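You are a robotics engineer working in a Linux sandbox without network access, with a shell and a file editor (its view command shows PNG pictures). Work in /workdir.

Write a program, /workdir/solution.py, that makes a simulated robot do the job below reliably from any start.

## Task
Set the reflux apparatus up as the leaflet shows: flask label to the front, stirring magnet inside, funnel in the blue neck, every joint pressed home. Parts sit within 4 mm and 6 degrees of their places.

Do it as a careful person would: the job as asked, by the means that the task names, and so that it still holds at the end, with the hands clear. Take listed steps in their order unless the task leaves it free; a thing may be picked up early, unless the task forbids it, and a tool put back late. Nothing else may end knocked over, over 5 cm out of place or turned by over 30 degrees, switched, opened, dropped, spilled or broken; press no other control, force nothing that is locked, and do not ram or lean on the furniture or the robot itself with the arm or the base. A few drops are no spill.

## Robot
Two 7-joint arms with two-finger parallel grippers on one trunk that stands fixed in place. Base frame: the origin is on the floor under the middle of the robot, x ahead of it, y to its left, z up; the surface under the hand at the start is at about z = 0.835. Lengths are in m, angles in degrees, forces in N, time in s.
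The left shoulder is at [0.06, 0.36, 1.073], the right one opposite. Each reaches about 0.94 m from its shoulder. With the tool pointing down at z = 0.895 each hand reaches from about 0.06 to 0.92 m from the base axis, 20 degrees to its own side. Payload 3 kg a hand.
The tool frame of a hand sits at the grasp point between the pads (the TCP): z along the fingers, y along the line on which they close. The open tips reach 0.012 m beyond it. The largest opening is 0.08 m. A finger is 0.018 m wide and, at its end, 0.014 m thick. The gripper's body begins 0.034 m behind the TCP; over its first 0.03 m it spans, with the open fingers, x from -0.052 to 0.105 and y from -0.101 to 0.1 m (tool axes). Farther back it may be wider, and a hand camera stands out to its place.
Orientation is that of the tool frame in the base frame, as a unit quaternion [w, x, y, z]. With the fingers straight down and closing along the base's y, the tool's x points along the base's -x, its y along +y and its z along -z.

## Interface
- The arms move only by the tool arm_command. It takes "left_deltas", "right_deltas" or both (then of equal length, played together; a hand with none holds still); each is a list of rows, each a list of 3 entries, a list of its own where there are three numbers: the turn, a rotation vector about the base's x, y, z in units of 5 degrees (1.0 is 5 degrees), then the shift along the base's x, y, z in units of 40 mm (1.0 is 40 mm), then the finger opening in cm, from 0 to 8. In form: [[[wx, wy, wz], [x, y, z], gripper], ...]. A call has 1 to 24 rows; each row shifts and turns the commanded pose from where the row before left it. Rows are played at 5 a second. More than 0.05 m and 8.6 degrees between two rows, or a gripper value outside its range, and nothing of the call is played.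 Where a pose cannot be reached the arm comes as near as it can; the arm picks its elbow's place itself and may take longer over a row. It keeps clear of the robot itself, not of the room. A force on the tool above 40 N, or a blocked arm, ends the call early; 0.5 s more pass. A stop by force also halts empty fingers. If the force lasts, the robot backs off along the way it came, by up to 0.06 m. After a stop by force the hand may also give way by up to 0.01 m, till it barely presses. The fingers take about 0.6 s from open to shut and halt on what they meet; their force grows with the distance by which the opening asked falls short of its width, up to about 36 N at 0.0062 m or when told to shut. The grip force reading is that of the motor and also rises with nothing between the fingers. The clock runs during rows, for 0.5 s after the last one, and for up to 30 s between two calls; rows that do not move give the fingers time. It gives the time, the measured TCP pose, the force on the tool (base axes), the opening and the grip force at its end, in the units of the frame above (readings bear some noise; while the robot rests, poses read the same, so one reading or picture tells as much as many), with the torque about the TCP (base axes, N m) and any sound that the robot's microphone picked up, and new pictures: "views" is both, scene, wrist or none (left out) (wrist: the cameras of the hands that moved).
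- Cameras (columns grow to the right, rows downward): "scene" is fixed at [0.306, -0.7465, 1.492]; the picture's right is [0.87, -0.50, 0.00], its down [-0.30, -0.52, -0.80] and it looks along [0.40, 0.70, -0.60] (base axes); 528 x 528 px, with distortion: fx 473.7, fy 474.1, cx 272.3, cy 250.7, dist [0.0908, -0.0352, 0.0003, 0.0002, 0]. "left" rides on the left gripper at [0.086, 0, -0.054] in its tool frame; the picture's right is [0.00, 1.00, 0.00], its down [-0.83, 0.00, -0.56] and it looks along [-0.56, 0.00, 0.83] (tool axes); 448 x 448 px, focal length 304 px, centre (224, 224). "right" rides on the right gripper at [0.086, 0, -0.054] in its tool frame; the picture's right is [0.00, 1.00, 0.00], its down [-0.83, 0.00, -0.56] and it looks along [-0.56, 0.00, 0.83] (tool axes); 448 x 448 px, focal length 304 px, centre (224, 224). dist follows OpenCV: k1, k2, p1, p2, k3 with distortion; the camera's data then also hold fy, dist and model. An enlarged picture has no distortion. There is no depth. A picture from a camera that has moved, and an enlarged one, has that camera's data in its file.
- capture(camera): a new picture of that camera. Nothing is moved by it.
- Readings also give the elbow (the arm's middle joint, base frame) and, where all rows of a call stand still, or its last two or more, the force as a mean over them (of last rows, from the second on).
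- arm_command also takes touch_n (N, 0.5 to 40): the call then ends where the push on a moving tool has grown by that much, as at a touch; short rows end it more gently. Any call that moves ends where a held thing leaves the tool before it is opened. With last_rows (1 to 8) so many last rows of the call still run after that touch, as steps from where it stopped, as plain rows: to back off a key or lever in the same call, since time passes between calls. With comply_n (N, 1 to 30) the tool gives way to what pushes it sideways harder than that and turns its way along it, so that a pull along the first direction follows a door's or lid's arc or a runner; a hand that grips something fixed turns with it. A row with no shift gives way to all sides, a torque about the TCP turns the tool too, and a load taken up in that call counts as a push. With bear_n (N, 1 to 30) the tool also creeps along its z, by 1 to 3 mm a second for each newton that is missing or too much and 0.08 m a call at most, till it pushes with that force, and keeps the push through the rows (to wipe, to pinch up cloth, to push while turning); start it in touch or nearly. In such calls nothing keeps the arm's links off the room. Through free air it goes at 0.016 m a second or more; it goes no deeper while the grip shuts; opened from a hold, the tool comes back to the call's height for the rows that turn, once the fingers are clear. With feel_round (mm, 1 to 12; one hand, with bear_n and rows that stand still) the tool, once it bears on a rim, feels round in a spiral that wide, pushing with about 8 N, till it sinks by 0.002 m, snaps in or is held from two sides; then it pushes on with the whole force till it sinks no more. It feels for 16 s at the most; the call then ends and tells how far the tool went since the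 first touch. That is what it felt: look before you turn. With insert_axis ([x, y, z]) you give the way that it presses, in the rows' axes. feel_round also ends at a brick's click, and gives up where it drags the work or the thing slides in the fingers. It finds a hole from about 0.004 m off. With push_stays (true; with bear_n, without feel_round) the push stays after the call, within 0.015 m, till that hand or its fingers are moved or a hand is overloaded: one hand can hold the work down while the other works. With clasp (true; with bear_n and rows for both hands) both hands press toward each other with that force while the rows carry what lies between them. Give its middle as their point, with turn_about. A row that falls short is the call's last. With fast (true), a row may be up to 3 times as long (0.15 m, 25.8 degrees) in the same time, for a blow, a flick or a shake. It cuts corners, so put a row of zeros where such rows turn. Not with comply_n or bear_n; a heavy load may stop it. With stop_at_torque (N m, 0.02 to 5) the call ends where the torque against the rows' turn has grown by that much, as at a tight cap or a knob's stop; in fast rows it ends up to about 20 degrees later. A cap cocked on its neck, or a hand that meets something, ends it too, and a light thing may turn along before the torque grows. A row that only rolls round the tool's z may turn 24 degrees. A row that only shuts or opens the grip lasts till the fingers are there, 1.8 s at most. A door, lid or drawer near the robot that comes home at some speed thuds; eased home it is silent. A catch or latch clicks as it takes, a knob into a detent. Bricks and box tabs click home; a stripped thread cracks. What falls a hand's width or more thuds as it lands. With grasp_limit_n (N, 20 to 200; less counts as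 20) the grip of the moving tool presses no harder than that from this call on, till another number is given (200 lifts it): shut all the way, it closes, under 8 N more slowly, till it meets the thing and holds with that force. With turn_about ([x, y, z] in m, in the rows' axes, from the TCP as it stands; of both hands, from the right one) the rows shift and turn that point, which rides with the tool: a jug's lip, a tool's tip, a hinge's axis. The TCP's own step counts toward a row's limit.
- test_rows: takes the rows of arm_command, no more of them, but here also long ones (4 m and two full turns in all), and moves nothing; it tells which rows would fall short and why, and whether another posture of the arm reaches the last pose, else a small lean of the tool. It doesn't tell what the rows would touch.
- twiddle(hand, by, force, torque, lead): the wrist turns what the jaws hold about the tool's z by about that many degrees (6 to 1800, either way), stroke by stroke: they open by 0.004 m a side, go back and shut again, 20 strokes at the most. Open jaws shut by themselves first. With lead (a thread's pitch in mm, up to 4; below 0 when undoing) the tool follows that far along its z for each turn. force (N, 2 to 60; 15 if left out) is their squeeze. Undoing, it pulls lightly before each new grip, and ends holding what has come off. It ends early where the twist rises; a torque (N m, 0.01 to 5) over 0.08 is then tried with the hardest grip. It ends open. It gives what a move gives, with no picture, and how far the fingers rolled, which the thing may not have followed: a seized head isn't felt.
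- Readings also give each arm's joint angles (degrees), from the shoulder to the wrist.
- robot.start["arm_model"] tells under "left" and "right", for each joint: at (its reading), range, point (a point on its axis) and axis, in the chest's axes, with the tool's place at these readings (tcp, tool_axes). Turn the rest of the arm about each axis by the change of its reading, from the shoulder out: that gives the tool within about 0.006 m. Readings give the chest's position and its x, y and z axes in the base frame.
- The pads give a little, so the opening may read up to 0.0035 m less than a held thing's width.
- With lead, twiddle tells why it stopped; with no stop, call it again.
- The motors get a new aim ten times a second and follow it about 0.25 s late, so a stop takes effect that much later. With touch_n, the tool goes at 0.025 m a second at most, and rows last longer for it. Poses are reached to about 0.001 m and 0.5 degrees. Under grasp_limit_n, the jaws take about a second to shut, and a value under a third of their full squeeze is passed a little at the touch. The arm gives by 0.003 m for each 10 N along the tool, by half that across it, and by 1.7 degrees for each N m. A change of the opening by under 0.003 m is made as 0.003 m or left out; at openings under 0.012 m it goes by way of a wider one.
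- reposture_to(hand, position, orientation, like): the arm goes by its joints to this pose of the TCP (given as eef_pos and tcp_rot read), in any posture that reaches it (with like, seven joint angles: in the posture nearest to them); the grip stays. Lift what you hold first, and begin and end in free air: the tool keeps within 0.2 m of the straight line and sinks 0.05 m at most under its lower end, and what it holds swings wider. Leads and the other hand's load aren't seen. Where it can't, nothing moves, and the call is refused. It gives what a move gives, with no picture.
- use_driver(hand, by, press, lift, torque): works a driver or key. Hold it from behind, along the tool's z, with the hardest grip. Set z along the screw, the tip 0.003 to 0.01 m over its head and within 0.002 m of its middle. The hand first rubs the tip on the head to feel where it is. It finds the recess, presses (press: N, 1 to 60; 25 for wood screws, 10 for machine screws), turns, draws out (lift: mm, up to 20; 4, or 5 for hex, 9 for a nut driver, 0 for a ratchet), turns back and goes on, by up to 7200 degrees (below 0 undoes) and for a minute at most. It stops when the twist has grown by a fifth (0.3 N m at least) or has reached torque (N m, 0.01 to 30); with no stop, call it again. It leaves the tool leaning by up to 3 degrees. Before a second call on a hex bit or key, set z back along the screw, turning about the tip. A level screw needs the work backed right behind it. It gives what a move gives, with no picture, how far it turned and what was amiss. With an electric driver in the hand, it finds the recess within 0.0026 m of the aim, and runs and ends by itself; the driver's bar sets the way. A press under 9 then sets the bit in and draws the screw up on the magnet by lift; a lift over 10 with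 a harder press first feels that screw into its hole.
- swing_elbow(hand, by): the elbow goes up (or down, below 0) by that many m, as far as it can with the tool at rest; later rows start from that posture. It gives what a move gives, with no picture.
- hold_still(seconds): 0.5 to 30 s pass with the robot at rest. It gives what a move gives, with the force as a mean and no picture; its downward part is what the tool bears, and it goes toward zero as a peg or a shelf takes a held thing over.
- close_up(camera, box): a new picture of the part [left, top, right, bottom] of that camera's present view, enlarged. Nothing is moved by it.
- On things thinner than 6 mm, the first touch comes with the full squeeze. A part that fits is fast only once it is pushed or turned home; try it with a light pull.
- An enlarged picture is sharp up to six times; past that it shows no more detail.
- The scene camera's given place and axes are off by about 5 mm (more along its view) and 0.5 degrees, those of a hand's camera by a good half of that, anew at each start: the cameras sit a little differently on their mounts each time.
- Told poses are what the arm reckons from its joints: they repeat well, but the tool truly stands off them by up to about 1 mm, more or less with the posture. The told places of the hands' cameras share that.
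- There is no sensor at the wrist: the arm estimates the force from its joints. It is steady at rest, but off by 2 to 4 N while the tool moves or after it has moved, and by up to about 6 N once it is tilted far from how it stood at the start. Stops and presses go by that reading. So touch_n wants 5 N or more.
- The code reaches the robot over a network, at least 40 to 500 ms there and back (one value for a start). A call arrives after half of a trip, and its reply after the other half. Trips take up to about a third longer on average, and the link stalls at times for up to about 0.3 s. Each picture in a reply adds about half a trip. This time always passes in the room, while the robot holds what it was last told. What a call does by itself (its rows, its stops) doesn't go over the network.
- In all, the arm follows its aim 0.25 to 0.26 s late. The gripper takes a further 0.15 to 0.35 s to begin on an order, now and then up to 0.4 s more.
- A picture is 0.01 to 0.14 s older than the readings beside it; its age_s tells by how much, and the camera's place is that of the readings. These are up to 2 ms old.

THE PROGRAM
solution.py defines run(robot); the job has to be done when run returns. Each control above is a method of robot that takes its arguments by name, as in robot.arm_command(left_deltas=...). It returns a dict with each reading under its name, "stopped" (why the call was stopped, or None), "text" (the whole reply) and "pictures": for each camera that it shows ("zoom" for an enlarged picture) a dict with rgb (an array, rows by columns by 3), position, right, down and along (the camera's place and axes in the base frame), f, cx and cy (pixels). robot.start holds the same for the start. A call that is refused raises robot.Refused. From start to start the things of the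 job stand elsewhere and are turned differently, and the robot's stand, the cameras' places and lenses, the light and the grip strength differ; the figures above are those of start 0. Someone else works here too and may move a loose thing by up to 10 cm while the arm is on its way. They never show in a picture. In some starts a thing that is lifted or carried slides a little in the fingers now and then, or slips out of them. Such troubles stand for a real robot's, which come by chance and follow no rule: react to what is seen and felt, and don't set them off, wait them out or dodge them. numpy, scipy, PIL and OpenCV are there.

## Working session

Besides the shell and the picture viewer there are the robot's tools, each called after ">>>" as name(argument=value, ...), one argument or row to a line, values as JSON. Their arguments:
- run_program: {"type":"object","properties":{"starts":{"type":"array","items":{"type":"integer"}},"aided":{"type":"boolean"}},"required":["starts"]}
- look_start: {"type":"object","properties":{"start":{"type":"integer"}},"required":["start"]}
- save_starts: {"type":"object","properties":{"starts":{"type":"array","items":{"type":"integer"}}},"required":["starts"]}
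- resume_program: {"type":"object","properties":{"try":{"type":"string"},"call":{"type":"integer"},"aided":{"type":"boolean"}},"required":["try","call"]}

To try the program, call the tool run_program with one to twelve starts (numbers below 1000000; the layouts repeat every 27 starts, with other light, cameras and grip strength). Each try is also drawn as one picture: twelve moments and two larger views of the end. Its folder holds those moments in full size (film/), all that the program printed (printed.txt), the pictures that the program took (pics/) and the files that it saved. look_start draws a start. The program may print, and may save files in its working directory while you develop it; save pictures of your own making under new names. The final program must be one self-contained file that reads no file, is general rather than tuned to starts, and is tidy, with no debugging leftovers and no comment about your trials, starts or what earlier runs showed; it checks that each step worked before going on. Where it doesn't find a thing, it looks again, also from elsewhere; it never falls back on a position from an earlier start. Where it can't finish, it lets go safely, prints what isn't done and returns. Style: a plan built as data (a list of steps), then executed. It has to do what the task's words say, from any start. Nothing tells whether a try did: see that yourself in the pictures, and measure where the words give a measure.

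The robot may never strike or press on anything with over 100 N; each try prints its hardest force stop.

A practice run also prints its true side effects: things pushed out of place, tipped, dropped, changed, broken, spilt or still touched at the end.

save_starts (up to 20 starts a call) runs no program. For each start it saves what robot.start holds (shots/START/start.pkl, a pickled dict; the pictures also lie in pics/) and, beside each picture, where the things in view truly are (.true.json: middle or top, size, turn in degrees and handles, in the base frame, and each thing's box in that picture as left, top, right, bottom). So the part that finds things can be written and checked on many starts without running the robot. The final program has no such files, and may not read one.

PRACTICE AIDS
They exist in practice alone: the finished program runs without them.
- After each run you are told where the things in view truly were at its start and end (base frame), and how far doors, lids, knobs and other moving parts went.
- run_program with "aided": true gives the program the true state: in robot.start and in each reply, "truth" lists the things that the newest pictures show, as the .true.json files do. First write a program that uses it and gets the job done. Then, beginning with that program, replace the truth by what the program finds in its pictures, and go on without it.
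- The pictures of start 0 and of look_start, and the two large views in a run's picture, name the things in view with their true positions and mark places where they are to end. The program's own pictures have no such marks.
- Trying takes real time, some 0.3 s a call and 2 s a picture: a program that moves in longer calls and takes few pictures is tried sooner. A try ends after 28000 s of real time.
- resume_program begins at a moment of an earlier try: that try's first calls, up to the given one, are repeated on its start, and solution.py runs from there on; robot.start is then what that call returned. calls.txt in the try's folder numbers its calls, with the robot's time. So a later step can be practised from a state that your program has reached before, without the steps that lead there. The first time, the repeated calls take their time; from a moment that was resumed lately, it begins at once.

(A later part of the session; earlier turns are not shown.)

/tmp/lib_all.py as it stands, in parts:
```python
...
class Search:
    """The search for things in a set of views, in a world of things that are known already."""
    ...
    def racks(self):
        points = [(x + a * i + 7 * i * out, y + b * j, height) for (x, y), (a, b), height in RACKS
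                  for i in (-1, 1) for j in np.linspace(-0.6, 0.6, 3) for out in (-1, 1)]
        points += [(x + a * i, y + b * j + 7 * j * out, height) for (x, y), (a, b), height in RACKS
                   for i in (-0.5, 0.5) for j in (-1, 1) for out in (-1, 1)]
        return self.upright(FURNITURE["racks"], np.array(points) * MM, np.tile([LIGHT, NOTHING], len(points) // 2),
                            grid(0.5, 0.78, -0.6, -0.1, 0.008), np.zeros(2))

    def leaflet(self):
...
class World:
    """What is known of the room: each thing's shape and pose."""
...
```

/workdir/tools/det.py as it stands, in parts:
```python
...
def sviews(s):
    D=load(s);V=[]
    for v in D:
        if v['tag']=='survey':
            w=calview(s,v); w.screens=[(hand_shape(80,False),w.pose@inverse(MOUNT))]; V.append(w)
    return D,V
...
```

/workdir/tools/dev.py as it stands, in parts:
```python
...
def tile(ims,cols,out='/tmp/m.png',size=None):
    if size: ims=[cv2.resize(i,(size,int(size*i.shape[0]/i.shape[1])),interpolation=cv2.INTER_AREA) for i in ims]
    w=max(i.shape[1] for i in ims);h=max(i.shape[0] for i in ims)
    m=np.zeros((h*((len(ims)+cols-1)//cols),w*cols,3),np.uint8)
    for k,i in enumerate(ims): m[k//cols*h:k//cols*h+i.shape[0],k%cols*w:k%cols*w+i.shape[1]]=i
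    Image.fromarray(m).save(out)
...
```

```bash
cd /workdir && cat src/c_fit.py src/d_find.py
```

```text
# ---------------------------------------------------------------- pictures and pose fitting

class View:
    """A picture with its camera pose, and the placed shapes (the hands) that may hide things in it."""

    def __init__(self, picture, correction=np.eye(4), screens=()):
        u, _, w = np.linalg.svd(np.stack([picture["right"], picture["down"], picture["along"]], 1))
        self.told = frame(u @ w, picture["position"])
        self.pose = self.told @ correction
        self.rgb = np.asarray(picture["rgb"])
        self.size = self.rgb.shape[0]
        self.f, self.centre = picture["f"], np.array([picture["cx"], picture["cy"]])
        self.screens = list(screens)
        self._tones = {}

    @property
    def eye(self):
        return self.pose[:3, 3]

    def project(self, points):
        """Pixel coordinates and depth."""
        q = (np.asarray(points) - self.eye) @ self.pose[:3, :3]
        return q[..., :2] / np.maximum(q[..., 2:], 1e-3) * self.f + self.centre, q[..., 2]

    def rays(self, pixels):
        xy = (np.asarray(pixels, float) - self.centre) / self.f
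        return unit(np.concatenate([xy, np.ones_like(xy[..., :1])], -1)) @ self.pose[:3, :3].T

    def tones(self, blur):
        """The picture with its bright end compressed, blurred by so many pixels."""
        blur = round(blur * 2) / 2
        if blur not in self._tones:
            self._tones[blur] = cv2.GaussianBlur(compress(self.rgb), (0, 0), max(blur, 0.6))
        return self._tones[blur]

    def sees(self, points, others=(), border=3, screened=True):
        """Which points lie in the picture and are hidden by none of the placed shapes."""
        pixels, depth = self.project(points)
        seen = (depth > 0.02) & (pixels > border).all(1) & (pixels < self.size - border).all(1)
        rays, reach = unit(points - self.eye), np.linalg.norm(points - self.eye, axis=1)
        for shape, T in [*(self.screens if screened else ()), *others]:
            to_shape = apply(T, shape.middle) - self.eye
            along = rays @ to_shape
            near = seen & (to_shape @ to_shape - along ** 2 < shape.extent ** 2) & (along - shape.extent < reach)
            if near.any():
                seen[near] = shape.cast(apply(inverse(T), self.eye), rays[near] @ T[:3, :3])[0] > reach[near] - 0.5 * MM
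        return seen


def compress(rgb):
    return np.sqrt((np.asarray(rgb, np.float32) + 8) / 263)


def sample(image, pixels):
    """Bilinear values of an image at a two-dimensional array of pixel coordinates."""
    pixels = (pixels - 0.5).astype(np.float32)
    return cv2.remap(image, pixels[..., 0], pixels[..., 1], cv2.INTER_LINEAR, borderMode=cv2.BORDER_REPLICATE)


def visible_edges(shape, T, view, step, others):
    """Edge points of a placed shape: place, pixel, pixel normal and the materials on both sides."""
    eye = apply(inverse(T), view.eye)
    points, tangents = shape.outline(eye, step)
    count = len(points)
    extra, marks = shape.marked(eye, step)
    points = np.vstack([points, extra])
    tangents = np.vstack([tangents, unit(marks[:, 3:6] - marks[:, :3])])
    rays, reach = unit(points - eye), np.linalg.norm(points - eye, axis=1)
    across = np.cross(rays, tangents)
    keep = (np.linalg.norm(across, axis=1) > 0.25) & (shape.cast(eye, rays, 0.1 * MM)[0] > reach - 1.5 * MM)
    across = unit(across)
    ahead, behind = (shape.cast(eye, unit(points[:count] + sign * 0.2 * MM * across[:count] - eye))[1]
                     for sign in (1, -1))
    inward = (across[count:] * marks[:, 9:12]).sum(1) > 0
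    ahead = np.r_[ahead, np.where(inward, marks[:, 12], marks[:, 13])].astype(int)
    behind = np.r_[behind, np.where(inward, marks[:, 13], marks[:, 12])].astype(int)
    keep &= ahead != behind
    points, tangents, across = apply(T, points[keep]), tangents[keep] @ T[:3, :3].T, across[keep] @ T[:3, :3].T
    seen = view.sees(points + across * MM, others) & view.sees(points - across * MM, others)
    points, tangents, across = points[seen], tangents[seen], across[seen]
    pixels = view.project(points)[0]
    normals = unit(view.project(points + tangents * 0.1 * MM)[0] - pixels)[:, ::-1] * [1, -1]
    normals *= np.sign((normals * (view.project(points + across * 0.1 * MM)[0] - pixels)).sum(1))[:, None]
    return points, pixels, normals, ahead[keep][seen], behind[keep][seen]


class EdgeProfiles:
    """Edge strength across every model edge of every view, as a function of a small change of pose."""

    BINS = 24

    def __init__(self, shape, T, views, centre, reach, step, others):
        motions, strengths, pitches, view_of = [np.zeros((0, 6))], [np.zeros((0, 2 * self.BINS + 1))], [], []
        for k, view in enumerate(views):
            points, pixels, normals, ahead, behind = visible_edges(shape, T, view, step, others)
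            if len(points) == 0:
                continue
            depth = view.project(points)[1]
            metres = np.median(depth) / view.f
            pitch = max(0.5, reach / metres / self.BINS)
            offsets = np.arange(-self.BINS - 1, self.BINS + 2) * pitch
            grid = pixels[:, None] + normals[:, None] * offsets[:, None]
            along = (normals[:, ::-1] * [1, -1])[:, None] * max(1.0, 0.3 * step / metres)
            blur = max(0.5, 0.7 * pitch)
            tones = sum(sample(view.tones(blur), grid + side * along) for side in (-1, 0, 1)) / 3
            slope = (tones[:, 2:] - tones[:, :-2]) / (2 * pitch) * np.hypot(blur, 0.8) * 2.5
            size = np.linalg.norm(slope, axis=2)
            expected = unit(compress(COLOURS[ahead]) - compress(COLOURS[behind]))
            agree = np.maximum((slope * expected[:, None]).sum(2) / (size + 1e-6), 0)
            unsure = np.where((ahead == NOTHING) | (behind == NOTHING), 0.4, 0.1)[:, None]
            strengths.append(size * (unsure + (1 - unsure) * agree ** 2))
            xy = (pixels - view.centre) / view.f
            push = np.c_[normals, -(normals * xy).sum(1)] @ view.pose[:3, :3].T * (view.f / depth / pitch)[:, None]
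            motions.append(np.c_[push, np.cross(points - centre, push)])
            pitches += [pitch * metres] * len(points)
            view_of += [k] * len(points)
        self.motion, self.raw = np.vstack(motions), np.vstack(strengths)
        self.strength = self.raw ** 2 / (self.raw ** 2 + 0.12 ** 2)
        self.pitch, self.view_of = np.array(pitches), np.array(view_of, int)

    def search(self, mean, root, rng):
        """The change of pose, drawn from a Gaussian and then narrowed, that meets the most edges."""
        rows = np.arange(len(self.motion))[::1 + len(self.motion) // 500]
        centre, spread = np.zeros(6), np.eye(6)
        for width in (2.5, 2.0, 1.5, 1.0):
            table = ndimage.gaussian_filter1d(self.strength[rows], width, axis=1)
            table[:, [0, -1]] = table.mean()
            draws = centre + rng.standard_normal((1500, 6)) @ spread.T
            bins = np.clip(np.rint((mean + draws @ root.T) @ self.motion[rows].T) + self.BINS, 0, 2 * self.BINS)
            score = table[np.arange(len(rows)), bins.astype(int)].mean(1) - 0.002 * (draws ** 2).sum(1)
            best = draws[np.argsort(-score)[:25]]
            centre, spread = best[:5].mean(0), np.linalg.cholesky(np.cov(best.T) + 0.002 * np.eye(6))
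        return mean + root @ best[0]

    def settle(self, change, mean, information, width):
        """Robust least squares onto the nearest strong edges; gives the change and its information."""
        low, mid, high = self.raw[:, :-2], self.raw[:, 1:-1], self.raw[:, 2:]
        peaks = np.where((mid > low) & (mid >= high), self.strength[:, 1:-1] * np.sqrt(mid), 0)
        places = np.arange(1 - self.BINS, self.BINS) + np.clip(
            0.5 * (high - low) / np.maximum(2 * mid - low - high, 1e-9), -0.5, 0.5)
        worth = min(1.0, 40 * len(set(self.view_of)) / len(self.motion))
        for sigma in np.geomspace(width, max(width / 3, 0.2 * MM), 8):
            bins = np.maximum(sigma / self.pitch, 1.2)
            gap = places - (self.motion @ change)[:, None]
            pull = peaks * np.exp(-0.5 * (gap / bins[:, None]) ** 2)
            total = pull.sum(1) + 1e-9
            weight = worth * total / (total + 0.1) / bins ** 2
            normal = (self.motion * weight[:, None]).T @ self.motion + information
            change = change + np.linalg.solve(normal, self.motion.T @ (weight * (pull * gap).sum(1) / total)
                                              + information @ (mean - change))
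        return change, normal

    def support(self, change):
        """For each edge point, how strong an edge lies on it."""
        gap = abs(np.arange(-self.BINS, self.BINS + 1) - (self.motion @ change)[:, None])
        return (self.strength * (gap <= np.maximum(0.5 * MM / self.pitch, 1.6)[:, None])).max(1)


class Fit:
    """A fitted pose, the share of its edges that the views show, and how loosely they fix it (m)."""

    def __init__(self, pose, quality=0.0, by_view=(), looseness=1.0):
        self.pose, self.quality, self.by_view, self.looseness = pose, quality, by_view, looseness


def fit_pose(shape, T, views, shift=3 * MM, tilt=5.0, others=(), axes=np.eye(3), pivot=None, step=None):
    """Refine a pose from the edges in the views.

    shift (m) and tilt (degrees) are the expected errors along and about the given axes, at the pivot.
    """
    pivot = shape.middle if pivot is None else np.asarray(pivot, float)
    extent = shape.extent + np.linalg.norm(pivot - shape.middle)
    step = step or float(np.clip(extent / 20, 1 * MM, 3 * MM))
    shift, tilt = np.ones(3) * shift, np.ones(3) * np.radians(tilt)
    root = np.zeros((6, 6))
    root[:3, :3], root[3:, 3:] = axes * shift, axes * tilt
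    information = np.linalg.inv(root @ root.T)
    wide = max(2.0 * np.hypot(shift.max(), 0.7 * extent * np.median(tilt)), 2 * MM)
    first, rng, result = T, np.random.default_rng(0), Fit(T)
    for stage, reach in enumerate((wide, max(wide / 3, 2 * MM), 1.5 * MM)):
        centre = apply(T, pivot)
        mean = np.r_[apply(first, pivot) - centre, rotvec(first[:3, :3] @ T[:3, :3].T)]
        edges = EdgeProfiles(shape, T, views, centre, reach, step, others)
        if len(edges.motion) < 12:
            return Fit(T)
        change = edges.search(mean, root, rng) if stage == 0 else np.zeros(6)
        change, normal = edges.settle(change, mean, information, reach / (8, 4, 4)[stage])
        T = shifted(turned_about(T, Rotation.from_rotvec(change[3:]).as_matrix(), centre), change[:3])
        support = edges.support(change)
        by_view = [support[edges.view_of == k].mean() if (edges.view_of == k).sum() >= 8 else np.nan
                   for k in range(len(views))]
        result = Fit(T, support.mean(), by_view, np.sqrt(np.linalg.eigvalsh(np.linalg.inv(normal)[:3, :3])[-1]))
    return result


# ---------------------------------------------------------------- finding things

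HUES = (RED, BLUE, GREEN, YELLOW, ORANGE)
LIGHT = GLASS


def ramp(values, low, high):
    return np.clip((values - low) / (high - low), 0, 1)


class Tints:
    """For each pixel of a view, how much it speaks for (+1) or against (-1) each material; 0 where it cannot tell."""

    def __init__(self, view, known):
        self.view, n = view, view.size
        rgb = cv2.GaussianBlur(view.rgb.astype(np.float32), (0, 0), 0.8)
        grey = rgb.mean(2)
        plain = (np.ptp(rgb, axis=2) < 0.4 * grey) & (grey > 70) & (rgb.max(2) < 250)
        if plain.sum() > 500:
            rgb /= np.median(rgb[plain] / grey[plain, None], 0)
        chroma = np.log(rgb + 12)
        chroma -= chroma.mean(2, keepdims=True)
        vivid = np.linalg.norm(chroma, axis=2) + 1e-6
        self.rays = view.rays(np.stack(np.meshgrid(*[np.arange(1, n, 2.0)] * 2), -1))
        self.depth = np.full(self.rays.shape[:2], 9.0)
        self.ground = np.zeros(self.depth.shape, np.uint8)
        self.maps = np.zeros((n, n, 12), np.float32)
        floor = cv2.blur(cv2.morphologyEx(cv2.blur(grey, (5, 5)), cv2.MORPH_OPEN, np.ones((n // 5,) * 2)), (31, 31))
        light, white = ramp((grey + 10) / (floor + 10), 1.35, 1.9), ramp((grey + 10) / (floor + 10), 2.0, 2.8)
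        tells = np.ones((n, n), np.float32)
        if known:
            self.trace_room(known)
            ground = cv2.resize(self.ground, (n, n), interpolation=cv2.INTER_NEAREST)
            even = cv2.erode(ground, np.ones((3, 3))) == cv2.dilate(ground, np.ones((3, 3)))
            tells = ((ground > 0) & even).astype(np.float32)
            for face in np.unique(ground[ground > 1]):
                on = ground == face
                ratio = (grey[on] + 10) / (np.median(grey[on]) + 10)
                top = face % 3 == 1
                white[on] = ramp(ratio, 1.04, 1.12) if top else ramp(ratio, 1.4, 1.9)
                light[on] = np.maximum(white[on], 0.5)
                white[on] = np.maximum(white[on], 0.15 + 0.35 * top * (abs(ratio - 0.75) < 0.18))
        hued = np.zeros((n, n), np.float32)
        for material in HUES:
            colour = np.log(COLOURS[material] + 12)
            colour -= colour.mean()
            like = ramp(chroma @ unit(colour) / vivid, 0.88, 0.96) * ramp(vivid / np.linalg.norm(colour), 0.3, 0.55)
            self.maps[..., material] = np.maximum(2 * like - 1, light * 0.5 - 1) * np.maximum(tells, self.tells_hue(known))
            hued = np.maximum(hued, like)
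        self.maps[..., WHITE] = (np.maximum(2 * white - 1, light - 1) * (1 - hued) - 0.5 * hued) * tells
        self.maps[..., LIGHT] = ((2 * light - 1) * (1 - hued) - 0.3 * hued) * tells
        self.maps[..., STEEL] = cv2.dilate(self.maps[..., LIGHT], np.ones((3, 3)))
        self.maps[..., NOTHING] = (1 - 2 * np.maximum(light, hued)) * tells
        for shape, T in view.screens:
            self.explain(shape, T)

    def tells_hue(self, known):
        if not known:
            return 1.0
        return cv2.resize((self.ground > 0).astype(np.float32), self.maps.shape[:2], interpolation=cv2.INTER_NEAREST)

    def cast(self, shape, T):
        """The distance to a placed shape along the ray of every second pixel."""
        corners = apply(T, list(itertools.product(*np.transpose(shape.bounds))))
        pixels, depth = self.view.project(corners)
        low, high = np.zeros(2, int), np.array(self.depth.shape)
        if depth.min() > 0.02:
            low, high = (np.clip(edge, 0, high).astype(int) for edge in (pixels.min(0) / 2, pixels.max(0) / 2 + 1))
        window, reach = np.s_[low[1]:high[1], low[0]:high[0]], np.full(self.depth.shape, 9.0)
        rays = self.rays[window]
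        if rays.size:
            eye = apply(inverse(T), self.view.eye)
            reach[window] = shape.cast(eye, rays.reshape(-1, 3) @ T[:3, :3])[0].reshape(rays.shape[:2])
        return reach

    def trace_room(self, known):
        """Number the ground behind each pixel: 1 for the counter, from 2 on for the racks' faces, else 0."""
        for name, (shape, T) in known.items():
            if name in PARTS:
                continue
            reach = self.cast(shape, T)
            nearer = reach < self.depth
            self.depth[nearer] = reach[nearer]
            at = apply(inverse(T), self.view.eye + self.rays[nearer] * reach[nearer, None]) / MM
            ground = (name == "counter") * (at[:, 2] > -0.5)
            if name == "racks":
                ground = np.zeros(len(at), int)
                for k, (middle, half, height) in enumerate(RACKS):
                    gap = np.c_[abs(at[:, :2] - middle) - half, at[:, 2] - height]
                    on = (gap < 1).all(1)
                    screw = (gap[:, :2] > -11).all(1) & (gap[:, 2] > -0.5)
                    ground[on] = np.where(screw, 0, 2 + 3 * k + gap.argmax(1))[on]
            self.ground[nearer] = ground

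    def explain(self, shape, T):
        """Take the pixels that a found thing covers out of the search."""
        reach = self.cast(shape, T)
        self.depth = np.minimum(self.depth, reach)
        covered = cv2.resize((reach < 9).astype(np.uint8), self.maps.shape[:2], interpolation=cv2.INTER_NEAREST)
        covered = cv2.dilate(covered, np.ones((4, 4))) > 0
        own = {*shape.cones[:, 9], *(box[2] for box in shape.boxes), *([BLUE] if shape is PARTS["block"].shape else [])}
        self.maps[covered] *= (self.maps[covered] > 0) & [m in HUES and m not in own for m in range(12)]

    def at(self, points, materials):
        pixels, depth = self.view.project(points)
        inside = (depth > 0.03) & (pixels > 0).all(-1) & (pixels < self.view.size).all(-1)
        u, v = np.moveaxis(np.where(inside[..., None], pixels, 0).astype(int), -1, 0)
        reach = np.linalg.norm(points - self.view.eye, axis=-1)
        return self.maps[v, u, materials] * (inside & (reach < self.depth[v // 2, u // 2] + 6 * MM))


@functools.cache
def beads(shape):
    """Balls along a shape's axes: centre, axis, radius, material, and whether the background shows beside them."""
    rows = []
    for cone in shape.cones:
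        count = max(int(round(cone[6] / (9 * MM))), int(cone[9] != GLASS and cone[6] > 5 * MM))
        for share in (np.arange(count) + 0.5) / max(count, 1):
            rows.append([*(cone[:3] + cone[3:6] * cone[6] * share), *cone[3:6],
                         cone[7] + share * (cone[8] - cone[7]), cone[9]])
    rows += [[*T[:3, 3], *EZ, np.sort(half)[1 + (len(shape.boxes) > 1)], material] for T, half, material in shape.boxes[:2]]
    return np.array(rows)


class Search:
    """The search for things in a set of views, in a world of things that are known already."""

    def __init__(self, views, world):
        self.views, self.world = views, world
        self.tints = [Tints(view, world.things) for view in views]
        self.rng = np.random.default_rng(1)
        for name in world.things:
            if name in PARTS:
                self.explain(name)

    def explain(self, name):
        for tints in self.tints:
            tints.explain(*self.world.things[name])

    def near(self, point, border=-30):
        return [t for t in self.tints if t.view.sees(np.array([point]), border=border, screened=False)[0]]

    def anchors(self, material, count):
        """The places at which the most views show this material."""
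        points, heights = [np.zeros((0, 3))], np.arange(4, 180, 4) * MM
        for tints in self.tints:
            inner = cv2.distanceTransform((tints.maps[..., material] > 0.4).astype(np.uint8), cv2.DIST_L2, 3)
            v, u = np.nonzero((inner > 1.5) & (inner >= cv2.dilate(inner, np.ones((5, 5)))))
            pick = self.rng.permutation(len(u))[:150]
            rays = tints.view.rays(np.c_[u[pick], v[pick]] + 0.5)
            rays = rays[rays[:, 2] < -0.2]
            line = tints.view.eye + rays[:, None] * ((TABLE + heights - tints.view.eye[2]) / rays[:, 2:])[..., None]
            best = self.agreement(line, material).argmax(1) if len(rays) else []
            points.append(line[np.arange(len(rays)), best])
        points = np.vstack(points)
        score, chosen = self.agreement(points, material), []
        while len(chosen) < count and len(score) and score.max() > 0.25:
            chosen.append(points[score.argmax()])
            score[np.linalg.norm(points - chosen[-1], axis=1) < 12 * MM] = -1
        return chosen

    def agreement(self, points, material):
        around = np.vstack([np.zeros(3), np.eye(3), -np.eye(3)]) * 3 * MM
        values = np.array([t.at(points[..., None, :] + around[:1 if points.ndim > 2 else 7], material).mean(-1)
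                           for t in self.tints])
        return values.sum(0) / ((values != 0).sum(0) + 1.5)

    def score(self, shape, poses):
        """How well the colours in and beside the outline agree with each pose, from -1 to 1."""
        b = beads(shape)
        centres, axes = apply(poses, b[:, :3]), b[:, 3:6] @ np.swapaxes(poses[:, :3, :3], 1, 2)
        radii, materials = b[:, 6:7], b[:, 7].astype(int)
        low, high = shape.bounds[0][2], shape.bounds[1][2]
        ends = apply(poses, [(0, 0, low - 8 * MM), (0, 0, high + 8 * MM)])
        weight = np.where(np.isin(materials, HUES), 2.0, 1.0)
        inner, outer, count = np.zeros((3, len(poses)))
        for tints in self.near(centres.mean((0, 1))):
            side = unit(np.cross(axes, centres - tints.view.eye))
            values = sum(tints.at(centres + k * radii * side, materials) for k in (-0.55, 0, 0.55)) / 3
            inner += values @ weight / weight.sum()
            count += (values != 0) @ weight / weight.sum()
            beside = sum(tints.at(centres + k * (radii + 4 * MM) * side, NOTHING) for k in (-1, 1)) / 2
            outer += 0.7 * beside.mean(1) + 0.3 * tints.at(ends, NOTHING).mean(1)
        sunk = np.maximum((TABLE + 0.7 * radii[:, 0] * np.hypot(axes[..., 0], axes[..., 1]) - centres[..., 2]).max(1), 0)
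        return (0.7 * inner + 0.3 * outer) / (count + 1.0) - sunk / (20 * MM)

    def climb(self, part, T):
        """Random search round a pose."""
        shape = part.shape
        for shift in (5 * MM, 3 * MM, 1.5 * MM):
            spins = self.rng.standard_normal((160, 3)) * min(0.35, 1.5 * shift / shape.extent)
            R = Rotation.from_rotvec(spins).as_matrix() @ T[:3, :3]
            if part.period == 360 and shape.extent < 0.095:
                R[::2] = R[::2] @ turn(EZ, self.rng.uniform(0, 360, 80))
            pivot = shape.middle * EZ
            poses = frame(R, apply(T, pivot) + self.rng.standard_normal((160, 3)) * shift * 0.7 - R @ pivot)
            poses[0] = T
            score = self.score(shape, poses)
            T = poses[score.argmax()]
        return T, score.max()

    def guesses(self, name, region=None):
        """Rough poses of a part with their scores, the best first."""
        part, found = PARTS[name], []
        k = np.arange(int(250 + 6000 * part.shape.extent * (name != "flask"))) + 0.5
        z = 1 - 2 * k / len(k)
        ways = np.c_[np.sqrt(1 - z * z) * np.cos(2.4 * k), np.sqrt(1 - z * z) * np.sin(2.4 * k), z]
        turns = np.array([axes_from(way, EZ) for way in [*ways, EZ, -EZ]])
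        if name == "flask":
            turns = (turns[:, None] @ turn(EZ, np.arange(0, 360, 24))).reshape(-1, 3, 3)
        for material, point in part.anchors:
            for anchor in self.anchors(material, 4 if material in HUES and material != YELLOW else 16):
                if region is None or np.linalg.norm(anchor - region[0]) < region[1] + part.shape.extent:
                    poses = frame(turns, anchor - turns @ point)
                    poses = poses[apply(poses, beads(part.shape)[:, :3])[..., 2].min(1) > TABLE - 2 * MM]
                    if len(poses):
                        score = self.score(part.shape, poses)
                        found.append((poses[score.argmax()], score.max()))
        found = [self.climb(part, T) for T, _ in sorted(found, key=lambda f: -f[1])[:6]]
        distinct = []
        for T, score in sorted(found, key=lambda f: -f[1]):
            if not any(alike(part, T, other, 8 * MM) for other, _ in distinct):
                distinct.append((T, score))
        return distinct

    def part(self, name, region=None):
        """The best fit of a part, with its merit."""
        part, best = PARTS[name], (Fit(np.eye(4)), 0.0)
        guesses = self.guesses(name, region)
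        for T, score in guesses[:3]:
            if score < guesses[0][1] - 0.25:
                break
            views = sorted((t.view for t in self.near(apply(T, part.shape.middle), 10)),
                           key=lambda view: np.linalg.norm(view.eye - T[:3, 3]))[:7]
            for start in variants(name, T):
                fit = fit_part(name, start, views, self.world, 3 * MM)
                merit = 0.5 * (fit.quality + self.score(part.shape, fit.pose[None])[0]) - self.world.misfit(name, fit.pose)
                if merit > best[1]:
                    best = fit, merit
        return best

    def upright(self, shape, points, materials, places, yaws):
        """The place and the yaw on the counter at which points of an upright thing meet their materials best."""
        def score(poses):
            values = np.array([t.at(apply(poses, points), materials) for t in self.tints])
            return (values.sum(0) / ((values != 0).sum(0) + 1)).mean(1)
        poses = frame(p=np.c_[places, np.full(len(places), TABLE)])
        poses = poses[np.argsort(-score(poses @ frame(turn(EZ, np.median(yaws)))))[:8]]
        poses = (poses[:, None] @ frame(turn(EZ, yaws))).reshape(-1, 4, 4)
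        T = poses[score(poses).argmax()]
        views = [t.view for t in self.tints]
        others = list(self.world.things.values())
        fit = fit_pose(shape, T, views, [6 * MM, 6 * MM, 0.3 * MM], [0.02, 0.02, np.ptp(yaws[:2]) / 2 + 0.05],
                       others, step=shape.extent / 25)
        return fit_pose(shape, fit.pose, views, [2 * MM, 2 * MM, 0.3 * MM], [0.02, 0.02, np.ptp(yaws[:2]) / 4 + 0.05],
                        others, step=shape.extent / 25)

    def racks(self):
        points = [(x + a * i + 7 * i * out, y + b * j, height) for (x, y), (a, b), height in RACKS
                  for i in (-1, 1) for j in np.linspace(-0.6, 0.6, 3) for out in (-1, 1)]
        points += [(x + a * i, y + b * j + 7 * j * out, height) for (x, y), (a, b), height in RACKS
                   for i in (-0.5, 0.5) for j in (-1, 1) for out in (-1, 1)]
        return self.upright(FURNITURE["racks"], np.array(points) * MM, np.tile([LIGHT, NOTHING], len(points) // 2),
                            grid(0.5, 0.78, -0.6, -0.1, 0.008), np.zeros(2))

    def leaflet(self):
        corners, room = LEAFLET.marks[:, :3], self.world.things["racks"][1][:3, 3]
        across, up = unit(corners[1] - corners[0]), unit(corners[3] - corners[0])
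        points = [corners[0] + across * d + up * 0.012 * out for d in np.linspace(0.03, 0.39, 6) for out in (1, -1)]
        points += [corner + up * d + across * 0.012 * out * side for corner, side in zip(corners, (1, -1))
                   for d in (0.015, 0.035, 0.06) for out in (1, -1)]
        return self.upright(LEAFLET, np.array(points), np.tile([LIGHT, NOTHING], len(points) // 2),
                            room[:2] + grid(0.25, 0.48, -0.05, 0.4, 0.008), np.arange(-12, 13, 3.0))

    def block(self):
        spokes = turn(EZ, np.arange(0, 360, 30)) @ EX
        well = np.array([57.9, 52.2, 37]) + np.vstack([np.zeros(3), spokes[::2] * 7])
        points = np.vstack([spokes * 62 + (0, 0, 35.5), spokes * 76 + (0, 0, 35.5), well]) * MM
        room = self.world.things["racks"][1][:3, 3]
        return self.upright(PARTS["block"].shape, points, np.repeat([LIGHT, NOTHING, LIGHT], [12, 12, 7]),
                            room[:2] + grid(-0.08, 0.46, -0.2, 0.72, 0.007), np.arange(0, 360, 5.0))


def grid(x0, x1, y0, y1, step):
    return np.stack(np.meshgrid(np.arange(x0, x1, step), np.arange(y0, y1, step)), -1).reshape(-1, 2)


def alike(part, A, B, within):
    """Whether two poses put both ends of a part's axis in the same places."""
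    ends = np.array(part.shape.bounds) * EZ
    return np.linalg.norm(apply(A, ends) - apply(B, ends), axis=1).max() < within


def variants(name, T):
    """A pose, and those that look much like it from afar."""
    part = PARTS[name]
    middle = part.shape.middle * EZ
    if name in ("adaptor", "sleeve", "condenser"):
        return [T, T @ frame(turn(EX, 180), 2 * middle)]
    return [T]


def fit_part(name, T, views, world, shift, tilt=None):
    """Fit a part near a pose; its turn about its own axis is searched as far as that shows."""
    part = PARTS[name]
    tilt = tilt or min(np.degrees(shift / part.shape.extent), 12)
    roll = {0: 0.01, 45: 12, 60: 15, 360: tilt * (1 if name in ("flask", "block") else 3)}[part.period]
    others = [thing for other, thing in world.things.items() if other not in (name, "counter", "shelf")]
    return fit_pose(part.shape, T, views, shift, [tilt, tilt, roll], others, T[:3, :3], part.shape.middle * EZ)
```

```bash
cd /workdir && cat src/e_arm.py src/f_world.py tools/dev.py tools/det.py
```

```text
# ---------------------------------------------------------------- kinematics

class Arm:
    """Forward and inverse kinematics of one arm, from the model that the robot tells."""

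    def __init__(self, start, hand):
        model, self.hand = start["arm_model"][hand], hand
        chest = frame(np.transpose(start["chest axes"]), start["chest position"])
        self.low, self.high = np.transpose(model["range"])
        self.points, self.axes = apply(chest, model["point"]), unit(model["axis"]) @ chest[:3, :3].T
        self.tool = chest @ frame(axes_from(model["tool_axes"][2], np.array(model["tool_axes"][0])), model["tcp"])
        links = self.links(-np.array(model["at"]))
        self.points = np.array([apply(link, point) for link, point in zip(links, self.points)])
        self.axes = np.array([link[:3, :3] @ axis for link, axis in zip(links, self.axes)])
        self.tool = links[6] @ self.tool
        self.shoulder, self.elbow, self.wrist = self.points[[0, 3, 4]]
        self.low[3] = 34.0

    def links(self, q):
        """How each link has moved from where it is with all joints at zero."""
        links, T = [], np.eye(4)
        for k in range(7):
            R = turn(self.axes[k], q[..., k])
            T = T @ frame(R, self.points[k] - R @ self.points[k])
            links.append(T)
        return links

    def pose(self, q):
        return self.links(q)[6] @ self.tool

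    def balls(self, q):
        """Centres and radii of balls that cover the upper arm, the forearm and the wrist."""
        links = self.links(q)
        up, side = unit(self.wrist - self.shoulder), self.axes[5]
        out = np.cross(up, side)
        groups = [(2, [self.shoulder + up * 0.14, self.shoulder + up * 0.25, self.elbow], [0.085, 0.085, 0.095]),
                  (4, [self.wrist - up * 0.28, self.wrist - up * 0.19], [0.075, 0.08]),
                  (4, [self.wrist - up * d + side * s for d in (0.1, 0.0) for s in (-0.06, 0.06)], [0.06] * 4),
                  (5, [self.wrist, self.wrist + out * 0.085 + up * 0.03, self.wrist + out * 0.088 - up * 0.035],
                   [0.06, 0.06, 0.052])]
        return (np.concatenate([apply(links[k], centres) for k, centres, _ in groups], -2),
                np.concatenate([radii for _, _, radii in groups]))

    def postures(self, T, keep=6):
        """For each of a stack of tool poses, a few different joint postures and their strains, the easiest first."""
        up, normal = unit(self.wrist - self.shoulder), self.axes[3]
        upper, fore = self.elbow - self.shoulder, self.wrist - self.elbow
        a, b = np.linalg.norm(upper), np.linalg.norm(fore)
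        q7 = np.arange(self.low[6] + 6, self.high[6] - 5, 5.0)
        back = inverse(self.pose(np.outer(q7, np.eye(7)[6])))
        reach = apply(T, apply(back, self.wrist)) - self.shoulder
        pin = (back[:, :3, :3] @ self.axes[5]) @ np.swapaxes(T[:, :3, :3], 1, 2)
        span, way = np.linalg.norm(reach, axis=-1), unit(reach)
        with np.errstate(all="ignore"):
            at_shoulder = np.arccos((a * a + span * span - b * b) / (2 * a * span))
            at_wrist = np.arccos((b * b + span * span - a * a) / (2 * b * span))
            upper_lean = at_shoulder + np.radians(angle_between(upper, up))
            fore_lean = -at_wrist - np.radians(angle_between(fore, up))
            first = unit(pin - dot(pin, way)[..., None] * way)
            cos = -dot(pin, way) / (np.tan(fore_lean) * dot(pin, first))
            sin = np.sqrt(1 - cos * cos)
        crest = np.stack([cos[..., None] * first + sign * sin[..., None] * np.cross(way, first) for sign in (1, -1)], 2)
        level = unit(np.cross(EZ, way))[:, :, None] * SIDE[self.hand]
        swivel = np.degrees(np.arctan2(dot(crest, level), crest[..., 2] / np.hypot(way[..., :1], way[..., 1:2])))
        n, k, branch = np.nonzero((swivel > -50) & (swivel < 120))
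        crest, swivel, way, pin = crest[n, k, branch], swivel[n, k, branch], way[n, k], pin[n, k]
        arm, forearm = (np.cos(lean[n, k])[:, None] * way + np.sin(lean[n, k])[:, None] * crest
                        for lean in (upper_lean, fore_lean))
        hinge, sense = np.cross(crest, way), self.axes @ up
        q1 = angle_about(self.axes[0], np.cross(normal, up), arm)
        q1 = np.where(abs(q1) > 110, wrap(q1 + 180), q1)
        axle = turn(self.axes[0], q1) @ normal
        q = np.stack([q1, angle_about(axle, up, arm), angle_about(sense[2] * arm, axle, hinge),
                      angle_about(hinge, arm, forearm), angle_about(sense[4] * forearm, hinge, pin),
                      angle_about(pin, forearm, T[n, :3, 2]), q7[k]], -1)
        strain = self.strain(q) + 0.4 * ((swivel - 10) / 80) ** 2 + 0.15 * (q[:, 2] / 100) ** 2
        family = np.clip((swivel + 50) // 34, 0, 4).astype(int) * 2 + (abs(q[:, 4]) > 90)
        order = np.argsort(-strain)
        best, strains = np.zeros((len(T), 10, 7)), np.full((len(T), 10), np.inf)
        best[n[order], family[order]], strains[n[order], family[order]] = q[order], strain[order]
        order = np.argsort(strains, 1)[:, :keep]
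        return np.take_along_axis(best, order[..., None], 1), np.take_along_axis(strains, order, 1)

    def strain(self, q):
        """How awkward postures are: 0 at ease, about 1 near a joint's end, infinite past it."""
        margin = np.minimum(q - self.low, self.high - q)
        strain = (np.maximum(1 - margin / [30, 20, 30, 22, 30, 25, 25], 0) ** 2).sum(-1)
        return np.where((margin > 4).all(-1), strain, np.inf)

    def nudge(self, q, point, goals):
        """Postures near the given ones that bring a point of the tool to the goals, whichever way the tool turns."""
        weights = np.array([1.0, 1.0, 1.0, 1.0, 0.15, 0.15, 0.05])
        for _ in range(5):
            links = self.links(q)
            at = apply(links[6] @ self.tool, point)
            J = np.stack([np.cross(link[..., :3, :3] @ axis, at - apply(link, centre))
                          for link, axis, centre in zip(links, self.axes, self.points)], -1)
            pull = np.linalg.solve((J * weights) @ np.swapaxes(J, -1, -2) + 1e-3 * np.eye(3), (goals - at)[..., None])
            q = np.clip(q + np.degrees(weights * (np.swapaxes(J, -1, -2) @ pull)[..., 0]), self.low + 4, self.high - 4)
        return q


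# ---------------------------------------------------------------- the world and collisions

class World:
    """What is known of the room: each thing's shape and pose."""

    def __init__(self, things=()):
        self.things = dict(things)

    def put(self, name, T):
        self.things[name] = (PARTS[name].shape, T)

    def pose(self, name):
        return self.things[name][1]

    def without(self, *names):
        return World({name: thing for name, thing in self.things.items() if name not in names})

    def plus(self, poses):
        return World({**self.things, **{name: (PARTS[name].shape, T) for name, T in poses.items()}})

    def clearance(self, points, radii=0.0, cap=0.03):
        """The least gap between the things and each set of balls; the last axis but one runs over a set."""
        flat = points.reshape(-1, 3)
        radii = np.broadcast_to(radii, points.shape[:-1]).ravel()
        gap = np.full(len(flat), cap)
        if len(flat) == 0:
            return np.zeros(points.shape[:-2])
        columns, reach = np.ascontiguousarray(flat.T), radii.max() + cap
        for shape, T in self.things.values():
            middle, half = apply(T, shape.middle), abs(T[:3, :3]) @ (shape.bounds[1] - shape.middle) + reach
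            near = np.flatnonzero(abs(columns[2] - middle[2]) < half[2])
            for k in (1, 0):
                near = near[abs(columns[k, near] - middle[k]) < half[k]]
            if len(near):
                gap[near] = np.minimum(gap[near], shape.distance(apply(inverse(T), flat[near])) - radii[near])
        return gap.reshape(points.shape[:-1]).min(-1)

    def misfit(self, name, T):
        """How far a pose is from resting on something: 0 if it just touches, 0.1 for each 4 mm afloat or sunk."""
        gap = self.without(name).clearance(apply(T, PARTS[name].shape.skin(0.005)))
        return max(abs(float(gap)) - 2 * MM, 0) * 25
import sys,glob,pickle,os,time
sys.path.insert(0,'/workdir/tools')
_src=''.join(open(f).read() for f in sorted(glob.glob('/workdir/src/*.py')))
open('/tmp/lib_all.py','w').write(_src)
exec(compile(_src,'/tmp/lib_all.py','exec'))
from PIL import Image
np.set_printoptions(precision=3,suppress=True,linewidth=200)
def overlay(view,items,scale=1,others=()):
    im=cv2.resize(view.rgb,None,fx=scale,fy=scale,interpolation=cv2.INTER_CUBIC)
    for shape,T in items:
        d=np.linalg.norm(T[:3,3]-view.eye)
        p,u,n,a,b=visible_edges(shape,T,view,max(5*d/view.f/scale,0.0003),others)
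        for q in u: cv2.circle(im,(int((q[0]*scale-.5)*16),int((q[1]*scale-.5)*16)),12,(255,0,255),-1,cv2.LINE_AA,4)
    return im
def tile(ims,cols,out='/tmp/m.png',size=None):
    if size: ims=[cv2.resize(i,(size,int(size*i.shape[0]/i.shape[1])),interpolation=cv2.INTER_AREA) for i in ims]
    w=max(i.shape[1] for i in ims);h=max(i.shape[0] for i in ims)
    m=np.zeros((h*((len(ims)+cols-1)//cols),w*cols,3),np.uint8)
    for k,i in enumerate(ims): m[k//cols*h:k//cols*h+i.shape[0],k%cols*w:k%cols*w+i.shape[1]]=i
    Image.fromarray(m).save(out)
def load(s):
    return pickle.load(open(sorted(glob.glob(f'/workdir/runs/00[78]_start{s}/survey.pkl'))[-1],'rb'))
def truths(D):
    T={}
    for v in D:
        for t in v.get('truth') or []: T[t['name']]=t
    return T
_MOUNT=frame(np.array([[0,1,0],[-.8267,0,-.5626],[-.5626,0,.8267]]).T,[0.086,0,-0.054])
def calview(s,v,_C={}):
    if not _C: _C.update(pickle.load(open('/workdir/tools/cal12.pkl','rb')))
    c=_C[s];k=int(v['cam']=='left'); w=View(v)
    R=w.told[:3,:3]@Rotation.from_rotvec(c['rot'][k]*1e-3).as_matrix()
    P=(w.told@inverse(_MOUNT))[:3,3]-c['off'][k]+(k-.5)*c['lr']*1e-3+[0,0,0.00075]
    w.pose=frame(R,P-R@c['pc'][k]); return w
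def unwrap(view,T,zr,rr,k=6):
    z=T[:3,2];mid=T[:3,3]+z*np.mean(zr)*MM;s=unit(np.cross(z,view.eye-mid))
    Z,Rr=np.meshgrid(np.arange(zr[0]*k,zr[1]*k)/k+.5/k,np.arange(-rr*k,rr*k)/k+.5/k)
    im=sample(view.rgb,view.project(T[:3,3]+Z[...,None]*MM*z+Rr[...,None]*MM*s)[0]).copy()
    for a in range(0,zr[1],5):
        x=int((a-zr[0])*k); cv2.line(im,(x,0),(x,8 if a%10 else 14),(255,255,0),1)
        if a%10==0:
            cv2.putText(im,str(a),(x+2,24),0,0.4,(255,255,0),1)
        for r in range(-(rr//5)*5,rr,5): im[int((r+rr)*k),min(x,im.shape[1]-1)]=(255,0,255); im[int((r+rr)*k)-1,min(x,im.shape[1]-1)]=(255,0,255)
    cv2.putText(im,'%.0f'%angle_between(z,view.eye-mid),(2,im.shape[0]-4),0,0.4,(0,255,255),1)
    return im
def edge_score(shape,cases,step=0.0015):
    tot=0;n=0
    for views,T in cases:
        e=EdgeProfiles(shape,T,views,T[:3,3],0.5*MM,step,())
        tot+=np.sqrt(e.raw[:,e.BINS]*e.strength[:,e.BINS]).sum();n+=len(e.raw)
    return tot/n
def tune(make,P,cases,keys=None,rounds=3,span=(1.5,0.6,0.3),step=0.0015,**kw):
    for r in range(rounds):
        sh=make(**P)
        F=[fit_pose(sh,T,views,**kw) for views,T in cases]
        cases[:]=[(c[0],f.pose) for c,f in zip(cases,F)]
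        print('q',np.array([f.quality for f in F]))
        for k in keys or P:
            ds=np.linspace(-span[r],span[r],7)
            sc=[edge_score(make(**{**P,k:P[k]+d}),cases,step) for d in ds]
            P[k]=round(float(P[k]+ds[int(np.argmax(sc))]),2)
        print(P,flush=True)
    return P
def upright(t):
    return frame(turn(EZ,t['yaw']-90),[t['centre'][0],t['centre'][1],t['foot_top_z'][0]])
def tri(views,px):
    A=np.zeros((3,3));b=np.zeros(3)
    for v,u in zip(views,px):
        d=v.rays(np.array(u,float));M=np.eye(3)-np.outer(d,d);A+=M;b+=M@v.eye
    return np.linalg.solve(A,b)
def rectify(view,z,x0,x1,y0,y1,res=0.001):
    Y,X=np.meshgrid(np.arange(y1,y0,-res)-res/2,np.arange(x1,x0,-res)-res/2)
    u,d=view.project(np.stack([X,Y,0*X+z],-1))
    im=sample(view.rgb,u).astype(float); im[(u<0).any(-1)|(u>view.size).any(-1)|(d<0)]=np.nan
    return im
exec(open('/workdir/tools/dev.py').read())
TN={'block':'heating block','flask':'three-neck flask','condenser':'coil condenser','funnel':'dropping funnel','drying tube':'drying tube','thermometer':'stem thermometer','bung':'vented bung','stopper':'funnel stopper','sleeve':'rubber sleeve','adaptor':'thermometer adaptor','dial':'dial thermometer','magnet':'stirring magnet'}
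def sviews(s):
    D=load(s);V=[]
    for v in D:
        if v['tag']=='survey':
            w=calview(s,v); w.screens=[(hand_shape(80,False),w.pose@inverse(MOUNT))]; V.append(w)
    return D,V
def detect(s,show=True):
    D,V=sviews(s);T=truths(D);W=World();t0=time.time()
    S=Search(V,W);f=S.racks()
    for n,sh in FURNITURE.items(): W.things[n]=(sh,f.pose)
    l=S.leaflet();W.things['leaflet']=(LEAFLET,l.pose)
    out='%d racks %.2f %s leaflet %.2f %s %.1fs\n'%(s,f.quality,(f.pose[:2,3]-T['stem thermometer']['centre'][:2]+[.151,.591])*1e3,l.quality,(l.pose[:2,3]-T['leaflet']['centre'][:2])*1e3,time.time()-t0)
    S=Search(V,W)
    for n in PARTS:
        t1=time.time()
        if n=='block': f=S.block();m=f.quality
        else: f,m=S.part(n)
        if m>0: W.put(n,f.pose);S.explain(n)
        t=T[TN[n]];e=np.linalg.norm(apply(f.pose,PARTS[n].shape.middle)-t['centre'])*1e3
        dt=angle_between(f.pose[:3,2],EZ)-(90 if n=='magnet' else t['tilt'])
        out+=' %s%s q%.2f m%.2f e%.1f t%.0f %.1fs;'%('!!' if e>4 or abs(dt)>6 else '',n[:5],f.quality,m,e,dt,time.time()-t1)
    print(out,flush=True)
    pickle.dump({n:T for n,(sh,T) in W.things.items()},open(f'/tmp/world{s}.pkl','wb'))
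    return W,V,S
if __name__=='__main__':
    for s in map(int,sys.argv[1:]): W,V,S=detect(s)
```

```bash
cd /workdir && cat > /tmp/t.py <<'E'
__name__='x'
exec(open('/workdir/tools/det.py').read())
s=int(sys.argv[1])
D,V=sviews(s);W=World()
S=Search(V,W);f=S.racks()
for n,sh in FURNITURE.items(): W.things[n]=(sh,f.pose)
l=S.leaflet();W.things['leaflet']=(LEAFLET,l.pose)
S=Search(V,W)
def vis(t):
    im=np.zeros((448,448,3),np.uint8)+60
    im[t.maps[...,NOTHING]>0.3]=0
    im[t.maps[...,LIGHT]>0.3]=(120,120,140)
    im[t.maps[...,WHITE]>0.3]=255
    for m in HUES: im[t.maps[...,m]>0.3]=COLOURS[m]
    return im
ks=list(map(int,sys.argv[2:]))
tile([V[k].rgb for k in ks]+[vis(S.tints[k]) for k in ks],len(ks))
E
OMP_NUM_THREADS=1 python3 /tmp/t.py 0 0 1 3 11
```

```text
(no output)
```

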